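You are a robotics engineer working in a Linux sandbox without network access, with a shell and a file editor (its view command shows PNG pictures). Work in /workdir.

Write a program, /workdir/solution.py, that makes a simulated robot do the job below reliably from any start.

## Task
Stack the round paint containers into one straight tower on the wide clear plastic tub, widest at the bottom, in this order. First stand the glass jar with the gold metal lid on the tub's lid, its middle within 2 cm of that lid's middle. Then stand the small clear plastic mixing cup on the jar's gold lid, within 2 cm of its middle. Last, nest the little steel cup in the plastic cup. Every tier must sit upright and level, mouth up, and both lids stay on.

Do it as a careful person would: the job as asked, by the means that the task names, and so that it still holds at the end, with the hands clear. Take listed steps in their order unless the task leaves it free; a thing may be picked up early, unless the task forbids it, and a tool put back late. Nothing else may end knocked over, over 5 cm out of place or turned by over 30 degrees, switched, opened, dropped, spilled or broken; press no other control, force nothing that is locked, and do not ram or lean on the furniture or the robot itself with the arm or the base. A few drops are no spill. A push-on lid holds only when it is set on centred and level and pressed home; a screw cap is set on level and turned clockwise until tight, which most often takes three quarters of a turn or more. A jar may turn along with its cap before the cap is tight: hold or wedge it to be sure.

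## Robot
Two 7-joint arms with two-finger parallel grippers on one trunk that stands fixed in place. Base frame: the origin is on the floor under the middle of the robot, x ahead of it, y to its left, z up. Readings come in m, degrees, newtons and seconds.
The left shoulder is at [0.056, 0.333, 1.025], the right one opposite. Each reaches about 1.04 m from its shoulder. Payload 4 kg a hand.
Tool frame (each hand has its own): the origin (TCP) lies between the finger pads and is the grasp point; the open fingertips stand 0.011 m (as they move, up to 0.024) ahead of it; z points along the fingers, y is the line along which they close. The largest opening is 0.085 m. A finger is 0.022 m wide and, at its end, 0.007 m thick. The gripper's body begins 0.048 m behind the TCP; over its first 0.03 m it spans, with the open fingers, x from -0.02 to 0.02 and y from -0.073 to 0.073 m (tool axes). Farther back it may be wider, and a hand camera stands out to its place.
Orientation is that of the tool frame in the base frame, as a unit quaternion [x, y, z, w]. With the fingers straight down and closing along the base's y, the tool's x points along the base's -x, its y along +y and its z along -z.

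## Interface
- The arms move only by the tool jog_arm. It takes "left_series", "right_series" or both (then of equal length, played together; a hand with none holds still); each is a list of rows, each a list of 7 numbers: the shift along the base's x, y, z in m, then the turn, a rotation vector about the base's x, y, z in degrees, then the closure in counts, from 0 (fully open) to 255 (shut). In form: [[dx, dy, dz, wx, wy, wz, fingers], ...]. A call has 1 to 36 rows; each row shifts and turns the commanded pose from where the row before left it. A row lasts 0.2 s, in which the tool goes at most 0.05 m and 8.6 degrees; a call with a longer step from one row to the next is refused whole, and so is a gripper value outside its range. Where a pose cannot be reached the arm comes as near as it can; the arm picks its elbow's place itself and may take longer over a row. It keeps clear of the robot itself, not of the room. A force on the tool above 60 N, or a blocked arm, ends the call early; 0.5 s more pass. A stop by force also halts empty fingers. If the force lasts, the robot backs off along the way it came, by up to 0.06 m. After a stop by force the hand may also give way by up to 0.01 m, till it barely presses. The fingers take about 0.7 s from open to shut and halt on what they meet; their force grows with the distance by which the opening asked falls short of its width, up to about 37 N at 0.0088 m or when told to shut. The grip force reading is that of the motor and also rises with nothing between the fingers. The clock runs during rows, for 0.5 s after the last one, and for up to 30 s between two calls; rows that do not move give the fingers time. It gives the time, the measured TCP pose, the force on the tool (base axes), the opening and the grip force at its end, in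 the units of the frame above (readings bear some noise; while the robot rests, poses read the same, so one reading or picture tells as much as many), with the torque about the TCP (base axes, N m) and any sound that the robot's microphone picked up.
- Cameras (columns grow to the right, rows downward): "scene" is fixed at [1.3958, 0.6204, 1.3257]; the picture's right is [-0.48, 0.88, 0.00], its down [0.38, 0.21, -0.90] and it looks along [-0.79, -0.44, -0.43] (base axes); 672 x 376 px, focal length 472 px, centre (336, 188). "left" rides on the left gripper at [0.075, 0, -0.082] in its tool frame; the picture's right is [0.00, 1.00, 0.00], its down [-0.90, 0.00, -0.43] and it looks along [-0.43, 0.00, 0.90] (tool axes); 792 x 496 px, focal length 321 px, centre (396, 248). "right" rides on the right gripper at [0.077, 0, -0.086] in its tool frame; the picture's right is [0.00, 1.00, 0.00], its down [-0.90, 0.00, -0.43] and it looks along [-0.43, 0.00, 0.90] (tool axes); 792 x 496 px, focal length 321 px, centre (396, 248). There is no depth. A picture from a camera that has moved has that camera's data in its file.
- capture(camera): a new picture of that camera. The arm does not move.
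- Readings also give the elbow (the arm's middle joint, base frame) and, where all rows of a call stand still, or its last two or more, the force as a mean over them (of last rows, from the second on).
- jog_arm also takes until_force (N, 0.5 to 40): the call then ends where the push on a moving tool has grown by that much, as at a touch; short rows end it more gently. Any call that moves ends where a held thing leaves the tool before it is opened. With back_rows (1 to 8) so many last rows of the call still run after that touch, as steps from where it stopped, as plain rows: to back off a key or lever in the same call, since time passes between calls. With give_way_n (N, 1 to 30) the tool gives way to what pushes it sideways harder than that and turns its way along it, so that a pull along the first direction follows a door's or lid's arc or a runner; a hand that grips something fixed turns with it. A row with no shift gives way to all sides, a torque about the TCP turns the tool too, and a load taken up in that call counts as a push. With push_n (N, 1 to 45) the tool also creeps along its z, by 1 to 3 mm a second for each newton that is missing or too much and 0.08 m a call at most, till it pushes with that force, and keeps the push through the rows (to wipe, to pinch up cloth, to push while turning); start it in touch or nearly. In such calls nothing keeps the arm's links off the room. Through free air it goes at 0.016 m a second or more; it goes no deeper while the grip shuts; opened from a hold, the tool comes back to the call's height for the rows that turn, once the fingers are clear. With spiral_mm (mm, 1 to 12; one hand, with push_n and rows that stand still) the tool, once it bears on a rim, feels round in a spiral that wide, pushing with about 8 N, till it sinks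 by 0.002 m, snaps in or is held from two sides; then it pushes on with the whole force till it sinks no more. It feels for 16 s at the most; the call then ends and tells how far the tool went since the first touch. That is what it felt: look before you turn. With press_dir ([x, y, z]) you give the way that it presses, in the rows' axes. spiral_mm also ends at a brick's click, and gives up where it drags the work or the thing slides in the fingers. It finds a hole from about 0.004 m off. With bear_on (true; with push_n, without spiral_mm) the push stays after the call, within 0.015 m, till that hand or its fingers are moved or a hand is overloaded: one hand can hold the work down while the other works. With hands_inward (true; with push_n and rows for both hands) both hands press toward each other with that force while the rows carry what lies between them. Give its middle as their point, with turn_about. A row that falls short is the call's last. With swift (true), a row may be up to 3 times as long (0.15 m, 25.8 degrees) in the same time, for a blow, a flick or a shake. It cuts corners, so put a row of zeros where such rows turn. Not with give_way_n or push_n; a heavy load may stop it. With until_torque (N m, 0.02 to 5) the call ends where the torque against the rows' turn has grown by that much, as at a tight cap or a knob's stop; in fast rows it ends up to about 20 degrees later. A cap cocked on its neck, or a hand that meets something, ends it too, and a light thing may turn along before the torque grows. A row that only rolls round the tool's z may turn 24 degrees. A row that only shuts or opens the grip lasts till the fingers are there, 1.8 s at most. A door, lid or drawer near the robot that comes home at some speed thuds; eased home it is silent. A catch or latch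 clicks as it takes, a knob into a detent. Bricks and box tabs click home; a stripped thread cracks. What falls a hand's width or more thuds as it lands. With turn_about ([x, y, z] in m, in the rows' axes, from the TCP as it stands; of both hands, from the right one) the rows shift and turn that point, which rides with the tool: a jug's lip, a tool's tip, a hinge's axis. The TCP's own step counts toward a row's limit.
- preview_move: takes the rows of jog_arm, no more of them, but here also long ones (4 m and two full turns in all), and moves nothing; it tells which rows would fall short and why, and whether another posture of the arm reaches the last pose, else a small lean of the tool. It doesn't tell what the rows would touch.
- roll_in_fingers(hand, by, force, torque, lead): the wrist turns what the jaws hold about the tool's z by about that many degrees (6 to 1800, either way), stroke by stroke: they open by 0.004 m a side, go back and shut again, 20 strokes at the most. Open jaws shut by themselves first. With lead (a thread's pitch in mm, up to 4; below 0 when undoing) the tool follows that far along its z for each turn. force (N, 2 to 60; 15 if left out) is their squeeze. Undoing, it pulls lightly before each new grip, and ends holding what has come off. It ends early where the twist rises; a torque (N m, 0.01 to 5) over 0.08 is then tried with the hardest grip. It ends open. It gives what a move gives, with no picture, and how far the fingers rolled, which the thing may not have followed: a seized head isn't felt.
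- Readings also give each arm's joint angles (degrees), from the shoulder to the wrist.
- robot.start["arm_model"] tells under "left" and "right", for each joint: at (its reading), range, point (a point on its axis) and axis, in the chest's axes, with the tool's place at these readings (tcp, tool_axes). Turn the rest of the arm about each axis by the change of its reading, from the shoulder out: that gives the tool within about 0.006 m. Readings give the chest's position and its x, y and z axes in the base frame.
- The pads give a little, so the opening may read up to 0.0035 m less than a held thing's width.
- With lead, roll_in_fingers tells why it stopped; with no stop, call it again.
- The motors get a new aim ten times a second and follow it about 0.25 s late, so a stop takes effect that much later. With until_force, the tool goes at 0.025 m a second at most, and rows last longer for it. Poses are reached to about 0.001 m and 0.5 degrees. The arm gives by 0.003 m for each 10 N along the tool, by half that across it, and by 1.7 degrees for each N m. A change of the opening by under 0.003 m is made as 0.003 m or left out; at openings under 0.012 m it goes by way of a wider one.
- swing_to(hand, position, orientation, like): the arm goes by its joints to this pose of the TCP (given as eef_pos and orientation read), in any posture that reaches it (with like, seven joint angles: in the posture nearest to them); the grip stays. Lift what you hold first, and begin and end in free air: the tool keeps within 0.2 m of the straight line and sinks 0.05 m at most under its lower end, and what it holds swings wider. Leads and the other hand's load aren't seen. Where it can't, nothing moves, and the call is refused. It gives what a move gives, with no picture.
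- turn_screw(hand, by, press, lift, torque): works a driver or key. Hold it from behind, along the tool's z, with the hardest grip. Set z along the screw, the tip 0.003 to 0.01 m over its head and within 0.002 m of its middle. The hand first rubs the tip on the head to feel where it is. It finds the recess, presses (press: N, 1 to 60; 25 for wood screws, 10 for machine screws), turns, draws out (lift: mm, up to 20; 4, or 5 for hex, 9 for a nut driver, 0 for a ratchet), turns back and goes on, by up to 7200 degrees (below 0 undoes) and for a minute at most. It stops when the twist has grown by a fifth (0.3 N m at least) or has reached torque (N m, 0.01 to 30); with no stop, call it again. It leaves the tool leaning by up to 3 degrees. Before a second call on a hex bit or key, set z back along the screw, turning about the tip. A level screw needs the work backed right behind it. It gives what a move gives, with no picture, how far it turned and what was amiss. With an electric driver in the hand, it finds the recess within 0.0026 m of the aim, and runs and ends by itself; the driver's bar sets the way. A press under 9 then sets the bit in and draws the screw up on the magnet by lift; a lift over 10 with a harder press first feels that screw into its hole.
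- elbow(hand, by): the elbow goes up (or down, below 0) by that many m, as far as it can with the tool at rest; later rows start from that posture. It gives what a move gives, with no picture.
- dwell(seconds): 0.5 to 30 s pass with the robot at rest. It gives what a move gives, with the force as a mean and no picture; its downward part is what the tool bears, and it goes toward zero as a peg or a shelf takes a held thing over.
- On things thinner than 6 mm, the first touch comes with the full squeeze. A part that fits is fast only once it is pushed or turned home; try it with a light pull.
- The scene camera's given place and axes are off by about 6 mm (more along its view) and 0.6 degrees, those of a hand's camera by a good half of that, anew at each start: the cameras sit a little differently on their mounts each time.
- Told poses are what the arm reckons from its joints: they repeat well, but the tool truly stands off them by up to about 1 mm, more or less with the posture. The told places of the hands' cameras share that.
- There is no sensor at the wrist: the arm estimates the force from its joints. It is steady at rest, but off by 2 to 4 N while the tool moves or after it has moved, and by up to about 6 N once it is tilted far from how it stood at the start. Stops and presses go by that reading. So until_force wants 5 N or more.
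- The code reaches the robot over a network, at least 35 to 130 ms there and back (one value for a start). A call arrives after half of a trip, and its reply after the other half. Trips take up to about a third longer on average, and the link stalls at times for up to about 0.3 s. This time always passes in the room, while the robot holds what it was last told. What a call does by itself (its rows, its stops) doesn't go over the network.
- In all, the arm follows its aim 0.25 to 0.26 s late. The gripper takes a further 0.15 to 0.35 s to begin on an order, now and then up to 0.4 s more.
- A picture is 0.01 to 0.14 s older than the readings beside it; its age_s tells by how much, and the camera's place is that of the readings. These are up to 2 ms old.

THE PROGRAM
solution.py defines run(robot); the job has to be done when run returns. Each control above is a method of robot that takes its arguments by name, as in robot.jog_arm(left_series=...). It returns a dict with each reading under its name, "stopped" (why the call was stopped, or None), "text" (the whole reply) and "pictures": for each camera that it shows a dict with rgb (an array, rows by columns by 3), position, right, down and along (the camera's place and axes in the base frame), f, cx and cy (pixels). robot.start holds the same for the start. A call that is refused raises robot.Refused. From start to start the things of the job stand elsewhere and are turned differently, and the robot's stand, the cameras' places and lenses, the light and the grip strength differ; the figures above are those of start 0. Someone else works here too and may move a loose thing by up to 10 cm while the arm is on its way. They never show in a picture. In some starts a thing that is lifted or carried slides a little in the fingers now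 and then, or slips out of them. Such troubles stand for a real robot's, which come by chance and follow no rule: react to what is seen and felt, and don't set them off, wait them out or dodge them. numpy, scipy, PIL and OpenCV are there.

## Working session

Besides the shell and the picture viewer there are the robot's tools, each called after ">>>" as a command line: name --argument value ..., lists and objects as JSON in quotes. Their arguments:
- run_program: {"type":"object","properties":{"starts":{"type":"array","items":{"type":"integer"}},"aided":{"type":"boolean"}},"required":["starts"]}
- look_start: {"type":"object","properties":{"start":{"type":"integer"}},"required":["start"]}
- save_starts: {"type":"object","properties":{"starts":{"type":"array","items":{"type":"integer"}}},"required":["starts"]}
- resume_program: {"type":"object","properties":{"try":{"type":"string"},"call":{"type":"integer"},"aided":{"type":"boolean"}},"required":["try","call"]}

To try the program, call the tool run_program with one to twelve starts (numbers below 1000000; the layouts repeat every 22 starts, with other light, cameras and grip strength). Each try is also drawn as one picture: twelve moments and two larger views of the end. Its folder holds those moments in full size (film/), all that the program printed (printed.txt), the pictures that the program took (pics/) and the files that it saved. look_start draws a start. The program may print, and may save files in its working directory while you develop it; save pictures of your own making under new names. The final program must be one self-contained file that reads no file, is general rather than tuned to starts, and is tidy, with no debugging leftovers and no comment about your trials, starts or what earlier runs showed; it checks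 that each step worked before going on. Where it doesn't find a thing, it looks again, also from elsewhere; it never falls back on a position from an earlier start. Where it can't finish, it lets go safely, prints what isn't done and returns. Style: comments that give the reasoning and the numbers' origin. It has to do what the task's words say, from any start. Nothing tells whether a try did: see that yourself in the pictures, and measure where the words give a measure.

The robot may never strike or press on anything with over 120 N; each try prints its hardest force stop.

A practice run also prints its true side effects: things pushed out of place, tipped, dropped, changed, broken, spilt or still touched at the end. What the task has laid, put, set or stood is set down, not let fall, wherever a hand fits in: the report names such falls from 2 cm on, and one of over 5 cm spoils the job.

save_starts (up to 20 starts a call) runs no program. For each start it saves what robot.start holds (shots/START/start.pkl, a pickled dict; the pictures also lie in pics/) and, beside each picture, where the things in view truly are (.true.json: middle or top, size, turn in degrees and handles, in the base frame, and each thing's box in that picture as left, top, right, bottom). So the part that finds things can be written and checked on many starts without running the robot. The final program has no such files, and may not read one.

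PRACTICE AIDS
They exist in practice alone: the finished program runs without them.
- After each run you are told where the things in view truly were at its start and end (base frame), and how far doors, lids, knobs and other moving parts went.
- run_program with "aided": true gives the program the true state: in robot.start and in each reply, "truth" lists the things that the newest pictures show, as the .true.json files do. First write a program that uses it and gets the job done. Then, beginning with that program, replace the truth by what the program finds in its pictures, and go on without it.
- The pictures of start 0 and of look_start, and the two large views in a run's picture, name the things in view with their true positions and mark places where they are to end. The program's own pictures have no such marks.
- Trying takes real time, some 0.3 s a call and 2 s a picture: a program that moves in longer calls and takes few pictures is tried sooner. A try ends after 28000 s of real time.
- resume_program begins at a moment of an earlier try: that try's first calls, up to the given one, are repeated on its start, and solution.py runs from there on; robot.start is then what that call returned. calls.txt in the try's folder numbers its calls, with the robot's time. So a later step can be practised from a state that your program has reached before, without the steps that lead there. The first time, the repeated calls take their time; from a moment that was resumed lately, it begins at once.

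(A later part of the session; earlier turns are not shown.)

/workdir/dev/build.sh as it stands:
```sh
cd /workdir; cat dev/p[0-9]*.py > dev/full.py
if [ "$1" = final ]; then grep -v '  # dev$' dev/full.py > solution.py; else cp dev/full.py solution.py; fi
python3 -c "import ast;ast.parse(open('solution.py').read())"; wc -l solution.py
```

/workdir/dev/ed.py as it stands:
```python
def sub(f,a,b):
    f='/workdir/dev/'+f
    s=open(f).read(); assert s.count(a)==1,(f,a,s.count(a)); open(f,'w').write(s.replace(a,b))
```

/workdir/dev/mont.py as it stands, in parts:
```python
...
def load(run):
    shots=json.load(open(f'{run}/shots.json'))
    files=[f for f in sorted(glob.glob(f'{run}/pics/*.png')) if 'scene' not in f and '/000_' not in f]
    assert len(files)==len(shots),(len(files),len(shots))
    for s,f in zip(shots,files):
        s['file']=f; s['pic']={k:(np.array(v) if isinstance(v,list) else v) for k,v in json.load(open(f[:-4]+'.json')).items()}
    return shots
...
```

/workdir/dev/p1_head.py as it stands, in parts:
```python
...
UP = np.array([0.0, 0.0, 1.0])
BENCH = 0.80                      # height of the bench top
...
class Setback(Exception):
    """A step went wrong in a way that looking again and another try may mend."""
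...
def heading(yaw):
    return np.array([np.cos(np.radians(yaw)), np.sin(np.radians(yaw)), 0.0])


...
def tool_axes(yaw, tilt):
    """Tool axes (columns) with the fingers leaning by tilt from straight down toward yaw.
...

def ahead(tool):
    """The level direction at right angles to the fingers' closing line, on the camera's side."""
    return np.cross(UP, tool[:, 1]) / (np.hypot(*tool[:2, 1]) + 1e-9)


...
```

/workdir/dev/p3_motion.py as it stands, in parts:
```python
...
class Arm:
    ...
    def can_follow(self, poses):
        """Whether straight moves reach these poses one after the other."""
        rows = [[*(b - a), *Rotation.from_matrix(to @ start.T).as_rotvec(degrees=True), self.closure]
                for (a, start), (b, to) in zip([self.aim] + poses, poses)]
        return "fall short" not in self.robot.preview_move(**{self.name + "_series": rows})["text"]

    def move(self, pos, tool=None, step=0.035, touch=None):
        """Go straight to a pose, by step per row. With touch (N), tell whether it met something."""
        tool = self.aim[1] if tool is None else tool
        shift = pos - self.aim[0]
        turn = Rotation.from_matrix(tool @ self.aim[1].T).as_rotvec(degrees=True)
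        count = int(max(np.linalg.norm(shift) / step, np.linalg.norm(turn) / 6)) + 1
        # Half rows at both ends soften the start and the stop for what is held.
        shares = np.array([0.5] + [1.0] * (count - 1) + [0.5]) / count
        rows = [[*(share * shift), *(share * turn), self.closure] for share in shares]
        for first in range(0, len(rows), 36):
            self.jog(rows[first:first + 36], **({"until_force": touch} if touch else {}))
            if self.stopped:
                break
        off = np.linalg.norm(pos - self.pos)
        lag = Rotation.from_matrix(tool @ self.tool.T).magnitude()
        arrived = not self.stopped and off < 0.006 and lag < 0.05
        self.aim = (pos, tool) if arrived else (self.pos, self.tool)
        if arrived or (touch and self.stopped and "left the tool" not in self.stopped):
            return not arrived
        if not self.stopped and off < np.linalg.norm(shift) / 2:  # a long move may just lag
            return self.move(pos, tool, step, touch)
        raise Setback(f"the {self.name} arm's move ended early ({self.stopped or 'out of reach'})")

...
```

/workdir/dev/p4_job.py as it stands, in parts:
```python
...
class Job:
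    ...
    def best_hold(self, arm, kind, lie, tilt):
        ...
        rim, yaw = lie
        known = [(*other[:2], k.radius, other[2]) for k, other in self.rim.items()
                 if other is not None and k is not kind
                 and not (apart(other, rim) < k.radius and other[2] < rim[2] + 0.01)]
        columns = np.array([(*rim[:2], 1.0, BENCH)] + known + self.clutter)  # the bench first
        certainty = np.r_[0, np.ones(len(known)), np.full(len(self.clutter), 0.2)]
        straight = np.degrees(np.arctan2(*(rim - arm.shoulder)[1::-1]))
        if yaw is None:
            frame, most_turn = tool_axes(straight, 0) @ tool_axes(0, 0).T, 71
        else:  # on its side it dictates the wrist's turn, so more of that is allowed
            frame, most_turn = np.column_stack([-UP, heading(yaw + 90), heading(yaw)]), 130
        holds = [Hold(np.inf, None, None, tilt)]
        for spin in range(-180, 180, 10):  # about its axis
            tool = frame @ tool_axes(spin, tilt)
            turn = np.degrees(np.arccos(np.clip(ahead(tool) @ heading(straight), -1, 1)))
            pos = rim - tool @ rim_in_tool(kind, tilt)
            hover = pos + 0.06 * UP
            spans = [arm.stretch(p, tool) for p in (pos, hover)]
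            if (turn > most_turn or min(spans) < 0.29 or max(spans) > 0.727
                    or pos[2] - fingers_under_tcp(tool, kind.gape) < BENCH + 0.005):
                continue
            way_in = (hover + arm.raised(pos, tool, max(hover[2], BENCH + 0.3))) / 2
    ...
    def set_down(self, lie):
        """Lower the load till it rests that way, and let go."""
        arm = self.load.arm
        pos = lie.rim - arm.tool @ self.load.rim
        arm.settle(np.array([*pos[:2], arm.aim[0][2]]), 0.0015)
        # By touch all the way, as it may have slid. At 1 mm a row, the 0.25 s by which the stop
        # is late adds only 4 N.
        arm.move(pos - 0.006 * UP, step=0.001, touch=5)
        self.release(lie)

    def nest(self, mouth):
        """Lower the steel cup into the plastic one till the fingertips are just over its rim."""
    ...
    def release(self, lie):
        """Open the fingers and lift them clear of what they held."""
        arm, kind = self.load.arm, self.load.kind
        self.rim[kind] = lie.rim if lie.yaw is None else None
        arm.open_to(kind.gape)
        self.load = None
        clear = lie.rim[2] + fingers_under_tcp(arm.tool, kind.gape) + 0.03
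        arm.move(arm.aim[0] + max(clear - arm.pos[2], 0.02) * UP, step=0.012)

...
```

```bash
cd /workdir/dev; python3 - <<'E'
from ed import sub
sub('p4_job.py','''            frame, most_turn = tool_axes(straight, 0) @ tool_axes(0, 0).T, 71
        else:  # on its side it dictates the wrist's turn, so more of that is allowed
            frame, most_turn = np.column_stack([-UP, heading(yaw + 90), heading(yaw)]), 130
''','''            frame, most_turn = [heading(straight), heading(straight + 90), UP], 71
        else:  # on its side it dictates the wrist's turn, so more of that is allowed
            frame, most_turn = [-UP, heading(yaw + 90), heading(yaw)], 130
''')
sub('p4_job.py','tool = frame @ tool_axes(spin, tilt)','tool = np.column_stack(frame) @ tool_axes(spin, tilt)')
sub('p4_job.py','''        arm = self.load.arm
        pos = lie.rim - arm.tool @ self.load.rim
''','''        arm, kind = self.load.arm, self.load.kind
        pos = lie.rim - arm.tool @ self.load.rim
''')
sub('p4_job.py','''        # By touch all the way, as it may have slid. At 1 mm a row, the 0.25 s by which the stop
        # is late adds only 4 N.
        arm.move(pos - 0.006 * UP, step=0.001, touch=5)
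''','''        # By touch all the way, as it may have slid. At 1 mm a row, the 0.25 s by which the stop
        # is late adds only 4 N. The arm gives, so the touch shows up to 6 mm late.
        borne = arm.move(pos - 0.012 * UP, step=0.001, touch=5)
        if not borne and lie.rim[2] > BENCH + kind.height + 0.01:
            raise Setback(f"nothing bears the {kind.name} where the tower was seen")
''')
sub('p3_motion.py','''        rows = [[*(b - a), *Rotation.from_matrix(to @ start.T).as_rotvec(degrees=True), self.closure]
                for (a, start), (b, to) in zip([self.aim] + poses, poses)]
''','''        rows = [[*(end - start), *turn_between(before, after), self.closure]
                for (start, before), (end, after) in zip([self.aim] + poses, poses)]
''')
sub('p3_motion.py','''        shift = pos - self.aim[0]
        turn = Rotation.from_matrix(tool @ self.aim[1].T).as_rotvec(degrees=True)
''','''        shift, turn = pos - self.aim[0], turn_between(self.aim[1], tool)
''')
sub('p3_motion.py','''        off = np.linalg.norm(pos - self.pos)
        lag = Rotation.from_matrix(tool @ self.tool.T).magnitude()
        arrived = not self.stopped and off < 0.006 and lag < 0.05
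''','''        off, lag = np.linalg.norm(pos - self.pos), np.linalg.norm(turn_between(self.tool, tool))
        arrived = not self.stopped and off < 0.006 and lag < 3
''')
sub('p1_head.py','''def ahead(tool):''','''def turn_between(before, after):
    """The rotation vector, in degrees, that takes one set of tool axes to another."""
    return Rotation.from_matrix(after @ before.T).as_rotvec(degrees=True)


def ahead(tool):''')
E
cd ..; sh dev/build.sh
```

```text
1108 solution.py
```

>>> run_program --starts '[77,78,79,80,81,82,83,84,85,86,87,26]' --aided true

```text
start 77: the program ran to its end; ended at 188 s after 101 calls; force stops 0; side effects: none; picture: runs/025_start77/film.png
truly, at the start (base frame, m): waste paint jar middle [0.688, -0.1, 0.85], turned 67.0 degrees; rinsing tub's lid middle [0.548, 0.001, 0.887], turned -25.0 degrees; plastic mixing cup middle [0.726, 0.109, 0.821], turned 169.0 degrees; waste jar's lid middle [0.688, -0.1, 0.897], turned 67.0 degrees; small steel mixing cup middle [0.725, 0.234, 0.81], turned -10.0 degrees; rinsing tub middle [0.548, 0.001, 0.843], turned -25.0 degrees
truly, at the end (base frame, m): waste paint jar middle [0.546, 0.001, 0.938], turned 81.0 degrees; rinsing tub's lid middle [0.548, 0.001, 0.887], turned -25.0 degrees; plastic mixing cup middle [0.546, 0.0, 1.012], turned 150.0 degrees; waste jar's lid middle [0.546, 0.001, 0.985], turned 81.0 degrees; small steel mixing cup middle [0.546, 0.0, 1.02], turned -30.0 degrees; sponge middle [0.8, -0.49, 0.816]
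[('plastic', 0), ('small s', 1)]

start 78: the program ran to its end; ended at 187 s after 101 calls; force stops 0; side effects: none; picture: runs/025_start78/film.png
truly, at the start (base frame, m): waste paint jar middle [0.776, 0.106, 0.85], turned 86.0 degrees; rinsing tub's lid middle [0.654, 0.051, 0.887], turned -152.0 degrees; plastic mixing cup middle [0.556, 0.313, 0.821], turned -101.0 degrees; waste jar's lid middle [0.776, 0.106, 0.897], turned 86.0 degrees; small steel mixing cup middle [0.763, 0.252, 0.81], turned -114.0 degrees; rinsing tub middle [0.654, 0.051, 0.843], turned -152.0 degrees
truly, at the end (base frame, m): waste paint jar middle [0.653, 0.052, 0.938], turned 68.0 degrees; rinsing tub's lid middle [0.654, 0.051, 0.887], turned -152.0 degrees; plastic mixing cup middle [0.651, 0.052, 1.012], turned -112.0 degrees; waste jar's lid middle [0.653, 0.052, 0.985], turned 68.0 degrees; small steel mixing cup middle [0.651, 0.051, 1.02], turned -111.0 degrees
[('plastic', 0), ('small s', 2)]

start 79: the program ran to its end; ended at 191 s after 106 calls; force stops 0; side effects: none; picture: runs/025_start79/film.png
truly, at the start (base frame, m): waste paint jar middle [0.69, -0.295, 0.85], turned -143.0 degrees; rinsing tub's lid middle [0.742, 0.199, 0.887], turned 94.0 degrees; plastic mixing cup middle [0.568, 0.29, 0.821], turned 10.0 degrees; waste jar's lid middle [0.69, -0.295, 0.897], turned -143.0 degrees; small steel mixing cup middle [0.645, 0.038, 0.81], turned -118.0 degrees
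truly, at the end (base frame, m): waste paint jar middle [0.74, 0.199, 0.938], turned -115.0 degrees; rinsing tub's lid middle [0.742, 0.199, 0.887], turned 94.0 degrees; plastic mixing cup middle [0.739, 0.199, 1.012], turned -14.0 degrees; waste jar's lid middle [0.74, 0.199, 0.985], turned -115.0 degrees; small steel mixing cup middle [0.739, 0.199, 1.024], turned -110.0 degrees
[('plastic', 0), ('small s', 1)]

start 80: the program ran to its end; ended at 199 s after 103 calls; force stops 0; side effects: none; picture: runs/025_start80/film.png
truly, at the start (base frame, m): waste paint jar middle [0.733, -0.192, 0.85], turned 151.0 degrees; rinsing tub's lid middle [0.581, -0.094, 0.887], turned 40.0 degrees; plastic mixing cup middle [0.688, 0.191, 0.821], turned -128.0 degrees; waste jar's lid middle [0.733, -0.192, 0.897], turned 151.0 degrees; small steel mixing cup middle [0.895, -0.024, 0.81], turned 153.0 degrees
truly, at the end (base frame, m): waste paint jar middle [0.58, -0.096, 0.938], turned 164.0 degrees; rinsing tub's lid middle [0.581, -0.094, 0.887], turned 40.0 degrees; plastic mixing cup middle [0.581, -0.095, 1.012], turned -166.0 degrees; waste jar's lid middle [0.58, -0.096, 0.985], turned 164.0 degrees; small steel mixing cup middle [0.581, -0.095, 1.02], turned 122.0 degrees
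[('plastic', 0), ('small s', 1)]

start 81: the program ran to its end; ended at 198 s after 105 calls; force stops 0; side effects: none; picture: runs/025_start81/film.png
truly, at the start (base frame, m): waste paint jar middle [0.718, -0.353, 0.85], turned 54.0 degrees; rinsing tub's lid middle [0.634, 0.09, 0.887], turned 109.0 degrees; plastic mixing cup middle [0.465, 0.012, 0.821], turned 151.0 degrees; waste jar's lid middle [0.718, -0.353, 0.897], turned 54.0 degrees; small steel mixing cup middle [0.766, -0.053, 0.81], turned -110.0 degrees; rinsing tub middle [0.634, 0.09, 0.843], turned 109.0 degrees
truly, at the end (base frame, m): waste paint jar middle [0.634, 0.089, 0.938], turned 92.0 degrees; rinsing tub's lid middle [0.634, 0.09, 0.887], turned 108.0 degrees; plastic mixing cup middle [0.633, 0.089, 1.012], turned 164.0 degrees; waste jar's lid middle [0.634, 0.089, 0.985], turned 92.0 degrees; small steel mixing cup middle [0.632, 0.089, 1.02], turned -88.0 degrees; sponge middle [0.75, -0.54, 0.816]; sanding block middle [0.755, 0.59, 0.815], turned -78.0 degrees
truly, parts that move: airbrush trigger slides from 0 (shut) to 2 (open) mm: -0 at the start, -0 to -0 on the way, -0 at the end
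[('plastic', 0), ('small s', 1)]

start 82: the program ran to its end; ended at 196 s after 107 calls; force stops 0; side effects: none; picture: runs/025_start82/film.png
truly, at the start (base frame, m): waste paint jar middle [0.804, -0.203, 0.85], turned 50.0 degrees; rinsing tub's lid middle [0.773, 0.103, 0.887], turned 165.0 degrees; plastic mixing cup middle [0.623, 0.314, 0.821], turned 128.0 degrees; waste jar's lid middle [0.804, -0.203, 0.897], turned 50.0 degrees; small steel mixing cup middle [0.873, 0.338, 0.81], turned -80.0 degrees
truly, at the end (base frame, m): waste paint jar middle [0.772, 0.103, 0.938], turned 72.0 degrees; rinsing tub's lid middle [0.773, 0.103, 0.887], turned 165.0 degrees; plastic mixing cup middle [0.772, 0.103, 1.012], turned 107.0 degrees; waste jar's lid middle [0.772, 0.103, 0.985], turned 72.0 degrees; small steel mixing cup middle [0.771, 0.102, 1.02], turned -110.0 degrees
truly, parts that move: pressure regulator knob turns from 0 (shut) to 300 (open) degrees: 120 at the start, 120 to 120 on the way, 120 at the end; compressor's power switch turns from -12 (shut) to 12 (open) degrees: 12 at the start, 12 to 12 on the way, 12 at the end; airbrush trigger slides from 0 (shut) to 2 (open) mm: -0 at the start, -0 to -0 on the way, -0 at the end
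[('plastic', 0), ('small s', 4)]

start 83: the program ran to its end; ended at 203 s after 107 calls; force stops 0; side effects: none; picture: runs/025_start83/film.png
truly, at the start (base frame, m): waste paint jar middle [0.653, -0.252, 0.85], turned -114.0 degrees; rinsing tub's lid middle [0.643, -0.101, 0.887], turned -106.0 degrees; plastic mixing cup middle [0.557, 0.005, 0.821], turned 145.0 degrees; waste jar's lid middle [0.653, -0.252, 0.897], turned -114.0 degrees; small steel mixing cup middle [0.687, 0.155, 0.81], turned 76.0 degrees
truly, at the end (base frame, m): waste paint jar middle [0.642, -0.103, 0.938], turned -110.0 degrees; rinsing tub's lid middle [0.643, -0.101, 0.887], turned -106.0 degrees; plastic mixing cup middle [0.643, -0.104, 1.012], turned 128.0 degrees; waste jar's lid middle [0.642, -0.103, 0.985], turned -110.0 degrees; small steel mixing cup middle [0.643, -0.104, 1.02], turned 56.0 degrees; sponge middle [0.8, -0.49, 0.816]
[('plastic', 0), ('small s', 1)]

start 84: the program ran to its end; ended at 190 s after 99 calls; force stops 0; side effects: none; picture: runs/025_start84/film.png
truly, at the start (base frame, m): waste paint jar middle [0.63, -0.369, 0.85], turned -25.0 degrees; rinsing tub's lid middle [0.592, 0.016, 0.887], turned 115.0 degrees; plastic mixing cup middle [0.551, 0.159, 0.821], turned -35.0 degrees; waste jar's lid middle [0.63, -0.369, 0.897], turned -25.0 degrees; small steel mixing cup middle [0.899, 0.046, 0.81], turned -151.0 degrees; rinsing tub middle [0.592, 0.016, 0.843], turned 115.0 degrees
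truly, at the end (base frame, m): waste paint jar middle [0.589, 0.015, 0.938], turned 8.0 degrees; rinsing tub's lid middle [0.592, 0.016, 0.887], turned 115.0 degrees; plastic mixing cup middle [0.589, 0.014, 1.012], turned -47.0 degrees; waste jar's lid middle [0.589, 0.015, 0.985], turned 8.0 degrees; small steel mixing cup middle [0.588, 0.013, 1.024], turned -177.0 degrees
[('plastic', 0), ('small s', 6)]

start 85: the program ran to its end; ended at 214 s after 111 calls; force stops 0; side effects: none; picture: runs/025_start85/film.png
truly, at the start (base frame, m): waste paint jar middle [0.727, -0.5, 0.85], turned 155.0 degrees; rinsing tub's lid middle [0.7, -0.024, 0.887], turned 161.0 degrees; plastic mixing cup middle [0.801, 0.004, 0.821], turned -89.0 degrees; waste jar's lid middle [0.727, -0.5, 0.897], turned 155.0 degrees; small steel mixing cup middle [0.769, -0.159, 0.81], turned 129.0 degrees; rinsing tub middle [0.7, -0.024, 0.843], turned 161.0 degrees
truly, at the end (base frame, m): waste paint jar middle [0.7, -0.024, 0.938], turned -155.0 degrees; rinsing tub's lid middle [0.7, -0.024, 0.887], turned 161.0 degrees; plastic mixing cup middle [0.705, -0.024, 1.012], turned -27.0 degrees; waste jar's lid middle [0.7, -0.024, 0.985], turned -155.0 degrees; small steel mixing cup middle [0.706, -0.023, 1.024], turned 141.0 degrees
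[('plastic', 0), ('small s', 6)]

start 86: the program ran to its end; ended at 193 s after 99 calls; force stops 0; side effects: none; picture: runs/025_start86/film.png
truly, at the start (base frame, m): waste paint jar middle [0.56, -0.274, 0.85], turned -105.0 degrees; rinsing tub's lid middle [0.553, 0.048, 0.887], turned 96.0 degrees; plastic mixing cup middle [0.775, 0.172, 0.821], turned -155.0 degrees; waste jar's lid middle [0.56, -0.274, 0.897], turned -105.0 degrees; small steel mixing cup middle [0.817, 0.026, 0.81], turned 106.0 degrees; rinsing tub middle [0.553, 0.048, 0.843], turned 96.0 degrees
truly, at the end (base frame, m): waste paint jar middle [0.554, 0.048, 0.938], turned -81.0 degrees; rinsing tub's lid middle [0.553, 0.048, 0.887], turned 96.0 degrees; plastic mixing cup middle [0.554, 0.048, 1.012], turned -176.0 degrees; waste jar's lid middle [0.554, 0.048, 0.985], turned -81.0 degrees; small steel mixing cup middle [0.555, 0.047, 1.02], turned 111.0 degrees; sponge middle [0.75, -0.39, 0.816]; wiping rag middle [0.793, -0.585, 0.812], its own corners [[0.718, -0.514, 0.803], [0.715, -0.523, 0.809], [0.705, -0.53, 0.814], [0.726, -0.513, 0.82]], 27% lying open
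truly, parts that move: outlet pressure needle turns from -135 (shut) to 135 (open) degrees: -63 at the start, -63 to -63 on the way, -63 at the end
[('plastic', 0), ('small s', 5)]

start 87: the program ran to its end; ended at 213 s after 114 calls; force stops 0; side effects: none; picture: runs/025_start87/film.png
truly, at the start (base frame, m): waste paint jar middle [0.71, -0.261, 0.85], turned 67.0 degrees; rinsing tub's lid middle [0.637, 0.085, 0.887], turned 50.0 degrees; plastic mixing cup middle [0.551, 0.258, 0.821], turned -61.0 degrees; waste jar's lid middle [0.71, -0.261, 0.897], turned 67.0 degrees; small steel mixing cup middle [0.746, 0.237, 0.81], turned 78.0 degrees; rinsing tub middle [0.637, 0.085, 0.843], turned 50.0 degrees
truly, at the end (base frame, m): waste paint jar middle [0.635, 0.084, 0.938], turned 97.0 degrees; rinsing tub's lid middle [0.637, 0.085, 0.887], turned 50.0 degrees; plastic mixing cup middle [0.634, 0.083, 1.012], turned -74.0 degrees; waste jar's lid middle [0.635, 0.084, 0.985], turned 97.0 degrees; small steel mixing cup middle [0.633, 0.082, 1.02], turned 71.0 degrees; sponge middle [0.8, -0.44, 0.816]
truly, parts that move: airbrush trigger slides from 0 (shut) to 2 (open) mm: -0 at the start, -0 to -0 on the way, -0 at the end
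[('plastic', 0), ('small s', 4)]

start 26: the program ran to its end; ended at 208 s after 108 calls; force stops 0; side effects: none; picture: runs/025_start26/film.png
truly, at the start (base frame, m): waste paint jar middle [0.72, -0.179, 0.85], turned -31.0 degrees; rinsing tub's lid middle [0.624, 0.088, 0.887], turned -43.0 degrees; plastic mixing cup middle [0.724, 0.225, 0.821], turned -152.0 degrees; waste jar's lid middle [0.72, -0.179, 0.897], turned -31.0 degrees; small steel mixing cup middle [0.94, 0.118, 0.81], turned 138.0 degrees; rinsing tub middle [0.624, 0.088, 0.843], turned -43.0 degrees
truly, at the end (base frame, m): waste paint jar middle [0.623, 0.089, 0.938], turned -10.0 degrees; rinsing tub's lid middle [0.624, 0.088, 0.887], turned -43.0 degrees; plastic mixing cup middle [0.623, 0.089, 1.012], turned -167.0 degrees; waste jar's lid middle [0.623, 0.089, 0.985], turned -10.0 degrees; small steel mixing cup middle [0.623, 0.09, 1.02], turned 157.0 degrees
[('plastic', 0), ('small s', 2)]
```

```bash
cd /workdir && wc -l dev/p*.py && cat dev/build.sh && cat dev/x_topple.py && cat dev/p1_head.py
```

```text
  102 dev/p1_head.py
  398 dev/p2_vision.py
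  151 dev/p3_motion.py
  457 dev/p4_job.py
 1108 total
cd /workdir; cat dev/p[0-9]*.py > dev/full.py
if [ "$1" = final ]; then grep -v '  # dev$' dev/full.py > solution.py; else cp dev/full.py solution.py; fi
python3 -c "import ast;ast.parse(open('solution.py').read())"; wc -l solution.py

KINDS = (JAR,)
real_prepare = Job.prepare
def prepare(job):
    real_prepare(job)
    rng = np.random.default_rng(int(job.rim[JAR][0] * 1e6) % 100000 + SEED)
    for kind in KINDS:
        try:
            arm, tilt = job.take(kind)
        except Setback as e:
            print(e); job.recover(); continue
        held = job.load.rim; rim = job.rim[kind].copy(); tool = arm.aim[1]
        if kind is JAR:
            for _ in range(200):
                yaw = np.degrees(np.arctan2(*(rim - arm.shoulder)[1::-1])) + rng.uniform(-100, 100)
                t2 = tool_axes(yaw, tilt + (48 if rng.random() < .5 and tilt <= 30 else -48))
                axis = t2 @ tool.T @ UP
                r2 = np.array([*rim[:2], BENCH + 0.004 + 0.103 * axis[2] + 0.036 * np.hypot(*axis[:2])])
                p = r2 - t2 @ held
                if 0.33 < arm.stretch(p, t2) < 0.70 and arm.stretch(p + 0.1 * UP, t2) < 0.72: break
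            arm.move(arm.aim[0] + 0.07 * UP); arm.move(p + 0.1 * UP, t2); arm.move(p, step=0.015)
            arm.open_to(0.085); job.load = None
            arm.move(p - 0.05 * t2[:, 2] + 0.02 * UP, step=0.015)
        else:
            arm.move(arm.raised(arm.aim[0], tool, arm.aim[0][2] + rng.uniform(0.02, 0.08)))
            v = rng.normal(size=3) * (0.003, 0.003, 0.006); w = rng.normal(size=3) * 5
            w *= min(1, 8 / np.linalg.norm(w))
            arm.jog([[*v, *w, arm.closure]] * 2 + [[*v, *w, 60]] * 4); arm.closure = 60; arm.aim = arm.pos, arm.tool; job.load = None
        job.withdraw(arm); arm.open_to(0.085); job.rim[kind] = None
    job.tried.clear(); log('TOPPLED')
    print([(t['name'][:7], t['tilt']) for t in job.arms[0].robot.capture(camera='scene').get('truth') or [] if 'mixing' in t['name'] or 'paint jar' in t['name']])
Job.prepare = prepare
SEED = 0
"""Stack the paint containers: tub, glass jar, plastic cup, and the steel cup nested in that.

All four are round, so each is found by its rim: a circle of known size at a known height.
The hands work with their cameras on top and lean outward, which lengthens their reach and
lets the camera look nearly straight down on the grasp. Every move is followed by a look,
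and the next step is chosen from what that look shows.
"""
import itertools
from collections import Counter, namedtuple

import cv2
import numpy as np
from scipy import ndimage
from scipy.optimize import least_squares
from scipy.spatial.transform import Rotation
import json, time  # dev
LOG = open('log.txt', 'w'); SHOTS = []; TRUTH = {}  # dev
def log(*a): print(*[np.round(x, 4).tolist() if isinstance(x, np.ndarray) else round(float(x), 4) if isinstance(x, float) else x for x in a], file=LOG, flush=True)  # dev

UP = np.array([0.0, 0.0, 1.0])
BENCH = 0.80                      # height of the bench top
AREA = (0.36, 1.20, -0.70, 0.70)  # x and y limits of the bench within the arms' reach

# The containers' measures in m, lids included. edges: radii of the circles that the rim shows
# from above. rise: how far its rim stands over that of the tier below. gape and squeeze: the
# openings for coming down round it and for holding it. The jar takes the whole squeeze; the thin
# plastic cup gets only some 12 N.
Kind = namedtuple("Kind", "name radius foot height edges rise gape squeeze")
TUB = Kind("tub", 0.048, 0.038, 0.088, (0.0475,), None, None, None)
JAR = Kind("jar", 0.036, 0.036, 0.103, (0.0342,), 0.103, 0.085, 0.050)
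CUP = Kind("plastic cup", 0.022, 0.015, 0.042, (0.0191, 0.0217), 0.042, 0.068, 0.036)
STEEL = Kind("steel cup", 0.0185, 0.010, 0.021, (0.0177,), 0.0, 0.060, 0.031)
POT = Kind("paint pot", 0.024, 0.021, 0.030, (0.0215,), None, None, None)  # only in the way
BELOW = {JAR: TUB, CUP: JAR, STEEL: CUP}  # in the order of stacking

# Limits on a rim's colour against its surroundings, as logarithms of ratios, which light and
# colour cast leave alone: (brightness, redness, blueness). Clear plastic greys the olive bench
# (bluer by 0.1 to 0.3), gold is yellower (-0.2 to -0.4), the steel cup mirrors the dim room
# (darker by 0.8), and the pot of the same size gives itself away by its paint (redder by 1.3).
COLOUR = {TUB: ((-0.5, 0.6), (-0.3, 0.3), (0.10, 1.0)),
          JAR: ((-1.2, 1.2), (-0.3, 0.5), (-1.2, -0.04)),
          CUP: ((-0.45, 0.3), (-0.3, 0.3), (0.02, 1.0)),
          STEEL: ((-2.5, -0.35), (-0.3, 0.6), (-0.5, 0.7)),
          POT: ((-1.6, 0.2), (0.7, 2.5), (-1.2, 0.8))}

# Scores of a rim (see rim_scores): upright containers make 0.4 to 0.6, chance up to 0.3.
CLEAR_RIM, FAINT_RIM = 0.35, 0.25

# How a container lies: its rim's middle and, for the jar on its side, the heading of its lid.
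Lie = namedtuple("Lie", "rim yaw", defaults=(None,))
# A grasp: the TCP, the tool's axes, and the fingers' lean from the container's axis.
Hold = namedtuple("Hold", "cost pos tool tilt")
# What a hand holds: its rim's middle in the tool frame, and the Lie and tool axes of its taking.
Load = namedtuple("Load", "arm kind rim source source_tool")


class Setback(Exception):
    """A step went wrong in a way that looking again and another try may mend."""


class Stuck(Exception):
    """The job cannot be finished."""


def apart(a, b):
    """Distance between two points as seen from above."""
    return np.hypot(a[0] - b[0], a[1] - b[1])


def heading(yaw):
    return np.array([np.cos(np.radians(yaw)), np.sin(np.radians(yaw)), 0.0])


def circle(count):
    return np.array([heading(a) for a in np.linspace(0, 360, count, endpoint=False)])


def tool_axes(yaw, tilt):
    """Tool axes (columns) with the fingers leaning by tilt from straight down toward yaw.

    The fingers close along a level line, so the lean does not tip what they hold.
    """
    sin, cos = np.sin(np.radians(tilt)), np.cos(np.radians(tilt))
    x, z = cos * heading(yaw) + sin * UP, sin * heading(yaw) - cos * UP
    return np.column_stack([x, np.cross(z, x), z])


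def turn_between(before, after):
    """The rotation vector, in degrees, that takes one set of tool axes to another."""
    return Rotation.from_matrix(after @ before.T).as_rotvec(degrees=True)


def ahead(tool):
    """The level direction at right angles to the fingers' closing line, on the camera's side."""
    return np.cross(UP, tool[:, 1]) / (np.hypot(*tool[:2, 1]) + 1e-9)


def tip_ahead(opening):
    """The fingers swing on 0.057 m links: the tips are 0.011 m ahead when open, 0.024 shut."""
    return np.sqrt(0.057 ** 2 - (opening / 2 - 0.005) ** 2) - 0.032
```

```bash
cd /workdir && cat dev/p2_vision.py
```

```text
# ---------------------------------------------------------------------------------- seeing

class View:
    """A hand camera's picture, with the camera's place and the hand's state at that time."""

    def __init__(self, picture, tcp, tool, opening, mount):
        self.rgb = picture["rgb"].astype(np.float32)
        self.f = picture["f"]
        self.centre = np.array([picture["cx"], picture["cy"]]) - 0.5  # pixel middles are whole
        self.told_pos = np.array(picture["position"])
        self.told_axes = np.column_stack([picture[k] for k in ("right", "down", "along")])
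        self.tcp, self.tool, self.opening = tcp, tool, opening
        self.screens = []  # outlines of further things that hide the view
        self.remount(mount)

    def remount(self, mount):
        """Correct the told camera pose by a shift and a rotation vector in its own axes."""
        self.pos = self.told_pos + self.told_axes @ mount[:3]
        self.axes = self.told_axes @ Rotation.from_rotvec(mount[3:]).as_matrix()

    def project(self, points):
        seen = (points - self.pos) @ self.axes
        return self.centre + self.f * seen[..., :2] / np.maximum(seen[..., 2:], 1e-3)

    def on_plane(self, pixels, z):
        flat = (pixels - self.centre) / self.f
        ray = flat @ self.axes[:, :2].T + self.axes[:, 2]
        return self.pos + ray * (z - self.pos[2]) / ray[..., 2:]

    def steepness(self, points):
        """Cosine of the angle between straight down and the line of sight."""
        return (self.pos[2] - points[..., 2]) / np.linalg.norm(points - self.pos, axis=-1)

    def trust(self, points):
        """Weight of this view: full from above, none beyond 57 degrees."""
        return np.clip(2 * self.steepness(points) ** 2 - 0.6, 0, 1)

    def sample(self, image, points):
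        """What a map of this picture holds where the points show; zero beyond its border."""
        return cv2.remap(image, self.project(points).astype(np.float32), None, cv2.INTER_LINEAR)

    def colours(self, points, image=None):
        pixels = self.project(points).astype(np.float32)
        return cv2.remap(self.rgb if image is None else image, pixels, None, cv2.INTER_LINEAR,
                         borderMode=cv2.BORDER_REPLICATE)

    def free(self, level):
        """A mask of the pixels where neither the hand nor what it holds hides this height."""
        half, tip = self.opening / 2, tip_ahead(self.opening)
        boxes = [((-0.012, 0.012), (half - 0.0005, half + 0.009), (tip - 0.04, tip + 0.001)),
                 ((-0.015, 0.015), (half + 0.004, half + 0.017), (tip - 0.06, tip - 0.012)),
                 ((-0.02, 0.02), (half + 0.003, half + 0.034), (-0.07, tip - 0.042)),
                 ((-0.02, 0.021), (0, 0.075), (-0.078, -0.056))]  # pad, finger, links, palm
        outlines = list(self.screens)
        for (x, y, z), side in itertools.product(boxes, (1, -1)):
            box = list(itertools.product(np.linspace(*x, 9), y, np.linspace(*z, 13)))
            outlines.append(self.tcp + np.multiply(box, (1, side, 1)) @ self.tool.T)
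        free = np.ones(self.rgb.shape[:2], np.float32)
        for outline in outlines:
            over = outline[outline[:, 2] > level - 0.003]  # what is lower hides nothing
            if len(over) > 2:
                hull = cv2.convexHull(np.round(self.project(over)).astype(np.int32))
                cv2.fillConvexPoly(free, hull, 0)
        return free

    def visible(self, points):
        return self.sample(self.free(points[..., 2].min()), points) > 0.99


def grid(box, z, step):
    x, y = np.meshgrid(np.arange(*box[:2], step), np.arange(*box[2:], step), indexing="ij")
    return np.dstack([x, y, np.full_like(x, z)])


def shrink(mask, size):
    return cv2.erode(mask.astype(np.uint8), np.ones((size, size), np.uint8))


def vertex(before, at, after):
    """Where the parabola through three samples peaks, in steps from the middle one."""
    return 0.5 * (before - after) / min(before - 2 * at + after, -1e-9)


def between_cells(score, i, j):
    """The shift from cell i, j to the true top of the peak there."""
    return np.array([vertex(*score[i - 1:i + 2, j]), vertex(*score[i, j - 1:j + 2]), 0.0])


def bench_matches(views):
    """Specks and print on the bench that two views share, as (view, pixels, view, pixels)."""
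    step, half = 0.001, 12  # patches of 25 mm, sought 12 mm round: thrice the cameras' error
    points = grid(AREA, BENCH, step)
    maps = []
    for view in views:
        grey = np.log(view.colours(points).sum(2) + 30)
        detail = cv2.GaussianBlur(grey, (0, 0), 1.2) - cv2.GaussianBlur(grey, (0, 0), 6)
        usable = np.zeros(grey.shape, bool)
        usable[1:-1, 1:-1] = (view.visible(points) & (view.steepness(points) > 0.63))[1:-1, 1:-1]
        maps.append((view, detail, shrink(usable, 4 * half + 3)))
    matches = []
    for (one, a, in_a), (other, b, in_b) in itertools.combinations(maps, 2):
        corners = cv2.goodFeaturesToTrack(a, 60, 0.005, 20, mask=in_a & in_b, blockSize=7)
        pairs = []
        for j, i in [] if corners is None else corners[:, 0].astype(int):
            fit = cv2.matchTemplate(
                b[i - 2 * half:i + 2 * half + 1, j - 2 * half:j + 2 * half + 1],
                a[i - half:i + half + 1, j - half:j + half + 1], cv2.TM_CCOEFF_NORMED)
            best = np.unravel_index(fit.argmax(), fit.shape)
            if fit[best] > 0.8 and 0 < min(best) and max(best) < 2 * half:
                shift = np.array([best[0] - half, best[1] - half, 0]) + between_cells(fit, *best)
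                pairs.append((points[i, j], points[i, j] + step * shift))
        if pairs:
            here, there = np.swapaxes(pairs, 0, 1)
            matches.append((one, one.project(here), other, other.project(there)))
    return matches


def pad_matches(views):
    """Points on the edges of the finger pads and where one hand's pictures truly show them."""
    view = views[0]
    # In the mean of the pictures the fingers stay sharp while the background blurs.
    grey = np.log(np.mean([v.rgb.sum(2) for v in views], axis=0) + 30)
    grey = cv2.GaussianBlur(grey, (0, 0), 1.0)
    y, z = view.opening / 2, tip_ahead(view.opening)
    # From, to, and the way to the lighter side: the pale strip's long and back edges, and the
    # dark rubber's lower and front edges. The rubber is 1.3 mm thick and 37.5 mm long.
    edges = [((0.011, y + 0.0013, z - 0.035), (0.011, y + 0.0013, z - 0.004), (0, 1, 0)),
             ((0.011, y + 0.002, z - 0.0375), (0.011, y + 0.006, z - 0.0375), (0, 0, 2)),
             ((-0.011, y, z - 0.034), (-0.011, y, z - 0.006), (0, -1, 0)),
             ((-0.006, y, z), (0.006, y, z), (0, -1, 0))]
    sides = np.array([[(np.linspace(a, b, 8) + off * np.array(lighter)) * (1, side, 1)
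                       for a, b, lighter in edges for side in (1, -1)]
                      for off in (0.0003, -0.0003)])
    sides = view.tcp + sides.reshape(2, -1, 3) @ view.tool.T
    best = np.zeros(3)
    for step in (0.0005, 0.0001):
        shifts = best + step * np.mgrid[-9:10, -9:10, -9:10].reshape(3, -1).T
        light, dark = (view.colours(side + shifts[:, None], grey) for side in sides)
        best = shifts[np.tanh(3 * (light - dark)).sum(1).argmax()]
    points = sides.mean(0)[::4]
    return view, points, view.project(points + best)


def fit_mounts(views_by_hand):
    """How each camera truly sits: nesting has 2 mm of play, the told places are 4 mm off.

    All views must agree on the bench's marks, and each must show its fingers where they are.
    """
    bench = bench_matches(sum(views_by_hand, []))
    pads = []
    spread = np.tile([0.004, 0.004, 0.007, 0.007, 0.007, 0.007], (2, 1))  # likely errors: m, rad

    def misfit(x):
        for mount, views in zip(x.reshape(2, 6) * spread, views_by_hand):
            for view in views:
                view.remount(mount)
        parts = [(a.on_plane(p, BENCH) - b.on_plane(q, BENCH))[:, :2] / 0.0004
                 for a, p, b, q in bench]
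        parts += [(view.project(points) - pixels) / 0.1 for view, points, pixels in pads]
        return np.concatenate([part.ravel() for part in parts] + [x])

    x = least_squares(misfit, np.zeros(12), loss="soft_l1").x
    misfit(x)  # the bench alone brings the pads near enough to be found
    pads += [pad_matches(views) for views in views_by_hand]
    x = least_squares(misfit, x, loss="soft_l1").x
    misfit(x)
    return x.reshape(2, 6) * spread


def edge_directions(rgb, shown):
    """Cosine and sine of each edge's doubled angle (either side may be the lighter one).

    Edges count by their direction, hardly by their strength, so faint plastic does as well as
    metal. Grain is damped, and so are the flanks of a strong edge, which keeps peaks sharp.
    """
    gx, gy = np.gradient(cv2.GaussianBlur(np.log(rgb + 25), (0, 0), 1.0), axis=(0, 1))
    energy = (gx * gx + gy * gy).sum(2)
    floor = np.maximum(4 * np.median(energy[shown > 0]) + 1e-9,
                       0.7 * cv2.dilate(energy, np.ones((5, 5), np.uint8)))
    weight = 1.7 * shown / (energy + floor)
    return weight * (gx * gx - gy * gy).sum(2), weight * 2 * (gx * gy).sum(2)


def rim_scores(views, kind, points, step):
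    """For each point of a level grid: how well the pictures show this rim round it.

    A ring that lies flat on the bench falls apart between the views.
    """
    reach = int(max(kind.edges) / step) + 3
    x, y = np.mgrid[-reach:reach + 1, -reach:reach + 1]
    ring = sum(np.exp(-(np.hypot(x, y) - radius / step) ** 2) for radius in kind.edges)
    ring, angle = ring / ring.sum(), 2 * np.arctan2(y, x)

    def round_ring(image, kernel):
        return cv2.filter2D(image, -1, kernel.astype(np.float32), borderType=cv2.BORDER_CONSTANT)

    votes, seen = np.zeros((2,) + points.shape[:2])
    for view in views:
        shown = shrink(view.visible(points), 5).astype(np.float32)
        if shown.sum() < 50:
            continue
        cos, sin = edge_directions(view.colours(points), shown)
        trust = view.trust(points)
        votes += trust * (round_ring(cos, ring * np.cos(angle))
                          + round_ring(sin, ring * np.sin(angle)))
        seen += trust * round_ring(shown, ring)
    return np.where(seen > 0.25, votes / (seen + 0.2), 0)  # a short arc proves little


def rim_peaks(views, kind, box, z, step, least):
    """(score, middle) of the rims at height z within the box, the best first."""
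    pad = kind.radius + 4 * step
    points = grid(np.add(box, (-pad, pad, -pad, pad)), z, step)
    score = rim_scores(views, kind, points, step)
    tops = (score == ndimage.maximum_filter(score, int(kind.radius / step))) & (score > least)
    found = [(score[i, j], points[i, j] + step * between_cells(score, i, j))
             for i, j in np.argwhere(tops)
             if box[0] < points[i, j, 0] < box[1] and box[2] < points[i, j, 1] < box[3]]
    return sorted(found, key=lambda peak: -peak[0])


def around(point, reach):
    return point[0] - reach, point[0] + reach, point[1] - reach, point[1] + reach


def colour_fits(views, kind, middle):
    """Whether the inside of this rim differs from its surroundings as that kind's does."""
    radii = kind.radius * np.array([0.3, 0.5, 0.7, 0.85, 1.4, 1.7])
    points = middle + radii[:, None, None] * circle(24)
    tints = []
    for view in views:
        shown, colour = view.visible(points), np.log(view.colours(points) + 5)
        if shown[:4].mean() > 0.4 and shown[4:].mean() > 0.2 and view.steepness(middle) > 0.6:
            red, green, blue = (colour[:4][shown[:4]] - np.median(colour[4:][shown[4:]], 0)).T
            tints.append((np.median(green), np.percentile(red - green, 90),
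                          np.median(blue - green)))
    if tints: log('      tint', kind.name, middle, np.median(tints, 0).round(2))  # dev
    return bool(tints) and all(low < tint < high for tint, (low, high)
                               in zip(np.median(tints, 0), COLOUR[kind]))


def seek_rim(views, kind, box, z, least):
    """The middle of the best rim in the box that has the right colour too, or None."""
    for score, middle in rim_peaks(views, kind, box, z, 0.0015, least)[:8]:
        log('    peak', kind.name, score, middle)  # dev
        if colour_fits(views, kind, middle):
            return middle
    return None


def measure_rim(view, kind, near, reach=0.012, sunk=(0.0,), least=0.33):
    """The exact middle of a rim expected near a point, or None.

    With several depths in sunk, the rim's apparent size picks the one by which it is lower.
    """
    fits = []
    for depth in sunk:
        fits += rim_peaks([view], kind, around(near, reach), near[2] - depth,
                          kind.radius / 45, 0.2)[:1]
    score, middle = max(fits, key=lambda fit: fit[0], default=(0, None))
    log('    rim', kind.name, score, middle, '' if middle is None else ((middle - near) * 1000).round(1))  # dev
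    return middle if score > least else None


def edge_maps(views, blur):
    """Each view with its edge directions and its free pixels, blurred to forgive that much."""
    maps = []
    for view in views:
        free = view.free(BENCH)
        layers = np.dstack([*edge_directions(view.rgb, free), free]).astype(np.float32)
        maps.append((view, cv2.GaussianBlur(layers, (0, 0), blur)))
    return maps


def outline_scores(maps, middles, yaw):
    """For each of the middles: how well the pictures show the jar lying there, lid toward yaw."""
    axis = heading(yaw)
    rims = (middles + JAR.height / 2 * axis)[:, None]
    spokes = circle(12) @ np.array([heading(yaw + 90), UP, axis])
    # Each part as its points from the rim's middle and the directions along it there: the lid's
    # two edges and the foot, and per view the two flanks of the glass, from 0.028 m under the rim.
    rings = [(radius * spokes - depth * axis, np.cross(axis, spokes))
             for depth, radius in ((0.0005, 0.0342), (0.012, 0.0342), (0.100, 0.035))]
    wall = np.linspace(0.028, 0.095, 6)[:, None] * axis
    votes, seen = np.zeros((2, 5, len(middles)))
    for view, layers in maps:
        trust = view.trust(middles) * view.sample(layers, middles[:, None])[:, 0, 2]
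        use = np.flatnonzero(trust > 0.1)
        if len(use) == 0:
            continue
        out = np.cross(axis, rims[use] - view.pos)
        out *= JAR.radius / np.linalg.norm(out, axis=2, keepdims=True)
        for part, (offsets, along) in enumerate(rings + [(out - wall, axis), (-out - wall, axis)]):
            points = rims[use] + offsets
            cos, sin, free = view.sample(layers, points).T
            du, dv = (view.project(points + 0.001 * along) - view.project(points)).T
            fit = (cos * (du * du - dv * dv) - sin * 2 * du * dv) / (du * du + dv * dv + 1e-18)
            votes[part, use] += trust[use] * fit.mean(0)
            seen[part, use] += trust[use] * free.mean(0)
    scores = votes / (seen + 0.3)
    return scores.mean(0) - 0.5 * scores.std(0)  # a straight edge fits one part, the jar all


def lying(middle, yaw):
    return Lie(middle + JAR.height / 2 * heading(yaw), yaw)


def middle_of(lie):
    return lie.rim - JAR.height / 2 * heading(lie.yaw)


def fit_outline(maps, lie):
    """(score, lie) of the jar's best fit within 0.016 m and 10 degrees of the given lie."""
    middle, yaw = middle_of(lie), lie.yaw
    for step, angle in ((0.0024, 4), (0.0008, 1.3)):
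        near = middle + step * np.mgrid[-5:6, -5:6, 0:1].reshape(3, -1).T
        yaws = yaw + angle * np.arange(-2, 3)
        scores = np.array([outline_scores(maps, near, turned) for turned in yaws])
        i, j = np.unravel_index(scores.argmax(), scores.shape)
        middle, yaw = near[j], yaws[i]
    return scores.max(), lying(middle, yaw)


def lid_end_is_gold(views, lie):
    """The jar's outline fits end for end too, but its lid is the yellower end, by about 0.45."""
    arc = circle(36)[4:15] @ np.array([heading(lie.yaw + 90), UP, heading(lie.yaw)])  # the top
    ends = np.array([lie.rim + JAR.edges[0] * arc - depth * heading(lie.yaw)
                     for depth in (0.006, 0.097)])
    colours = [np.log(view.colours(ends) + 5) for view in views if view.visible(ends).all()]
    bluer = [(foot - lid) @ (0, -1, 1) for lid, foot in colours]
    return bool(bluer) and np.median(bluer) > 0.25


def seek_fallen_jar(views, earlier):
    """How the jar lies on the bench, or None. What the earlier views show as well is clutter."""
    coarse, fine, old = edge_maps(views, 2.0), edge_maps(views, 0.8), edge_maps(earlier, 0.8)
    points, yaws = grid(AREA, BENCH + JAR.radius, 0.006), np.arange(0, 360, 15)
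    parts = np.array_split(points.reshape(-1, 3), 4)  # remap takes 32767 rows at most
    rough = np.concatenate([outline_scores(coarse, part, yaw) for yaw in yaws for part in parts])
    rough = rough.reshape(len(yaws), *points.shape[:2])
    tops = np.argwhere(rough == ndimage.maximum_filter(rough, (5, 7, 7), mode="wrap"))
    best = 0.15, None  # the jar gains 0.2 or more, shadows and chance up to 0.13
    for k, i, j in sorted(tops, key=lambda top: -rough[tuple(top)])[:60]:
        score, lie = fit_outline(fine, lying(points[i, j], yaws[k]))
        gain = score - max(outline_scores(old, middle_of(lie)[None], lie.yaw)[0], 0)
        if gain > 0.1: log('    fallen', 'jar', score, gain, middle_of(lie), lie.yaw, 90, lid_end_is_gold(views, lie))  # dev
        if gain > best[0] and lid_end_is_gold(views, lie):
            best = gain, lie
    return best[1]


def bare_spots(views):
    """Points 0.08 m apart that have 0.06 m of bare bench all round them."""
    step = 0.004
    points = grid(AREA, BENCH, step)
    busy, seen = np.zeros((2,) + points.shape[:2])
    for view in views:
        colour = cv2.GaussianBlur(np.log(view.colours(points) + 25), (0, 0), 1.0)
        trust = shrink(view.visible(points), 7) * view.trust(points)
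        busy += trust * np.linalg.norm(np.gradient(colour, axis=(0, 1)), axis=(0, 3))
        seen += trust
    # The bench is the largest plain region (its grain makes 0.01); its edge cuts off the floor.
    labels, _ = ndimage.label(ndimage.binary_opening(busy < 0.03 * seen, np.ones((5, 5))))
    bench = labels == np.bincount(labels[labels > 0]).argmax()
    bench = ndimage.binary_closing(bench, np.ones((7, 7)))  # specks of paint do not matter
    roomy = ndimage.distance_transform_edt(bench) * step > 0.06
    spots = []
    for point in points[roomy]:
        if all(apart(point, spot) > 0.08 for spot in spots):
            spots.append(point)
    return spots


def dark_clutter(views, containers):
    """Columns (x, y, radius, top) on solid dark patches, such as the airbrush stand's foot.

    Paper, tape and sticks are pale and flat. A dark thing's height does not show from above,
    so it is given that of the stand, the tallest thing near the containers.
    """
    step = 0.004
    points = grid(AREA, BENCH, step)
    lightest = np.zeros(points.shape[:2])
    for view in views:
        grey = view.colours(points).sum(2)
        shown = view.visible(points) & (view.steepness(points) > 0.55)
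        lightest = np.maximum(lightest, shown * grey / np.percentile(grey[shown], 70))
    dark = ndimage.binary_opening((lightest > 0) & (lightest < 0.55), np.ones((9, 9)))
    dark &= points[..., 0] > min(rim[0] for rim in containers)  # nearer lie the floor and the base
    labels, _ = ndimage.label(dark)
    columns = []
    for label, (rows, cols) in enumerate(ndimage.find_objects(labels), 1):
        if max(rows.stop - rows.start, cols.stop - cols.start) * step < 0.2:  # else floor or print
            columns += [(x, y, 0.005, BENCH + 0.135)
                        for x, y, _ in points[::4, ::4][labels[::4, ::4] == label]
                        if all(apart((x, y), rim) > 0.06 for rim in containers)]
    return columns
```

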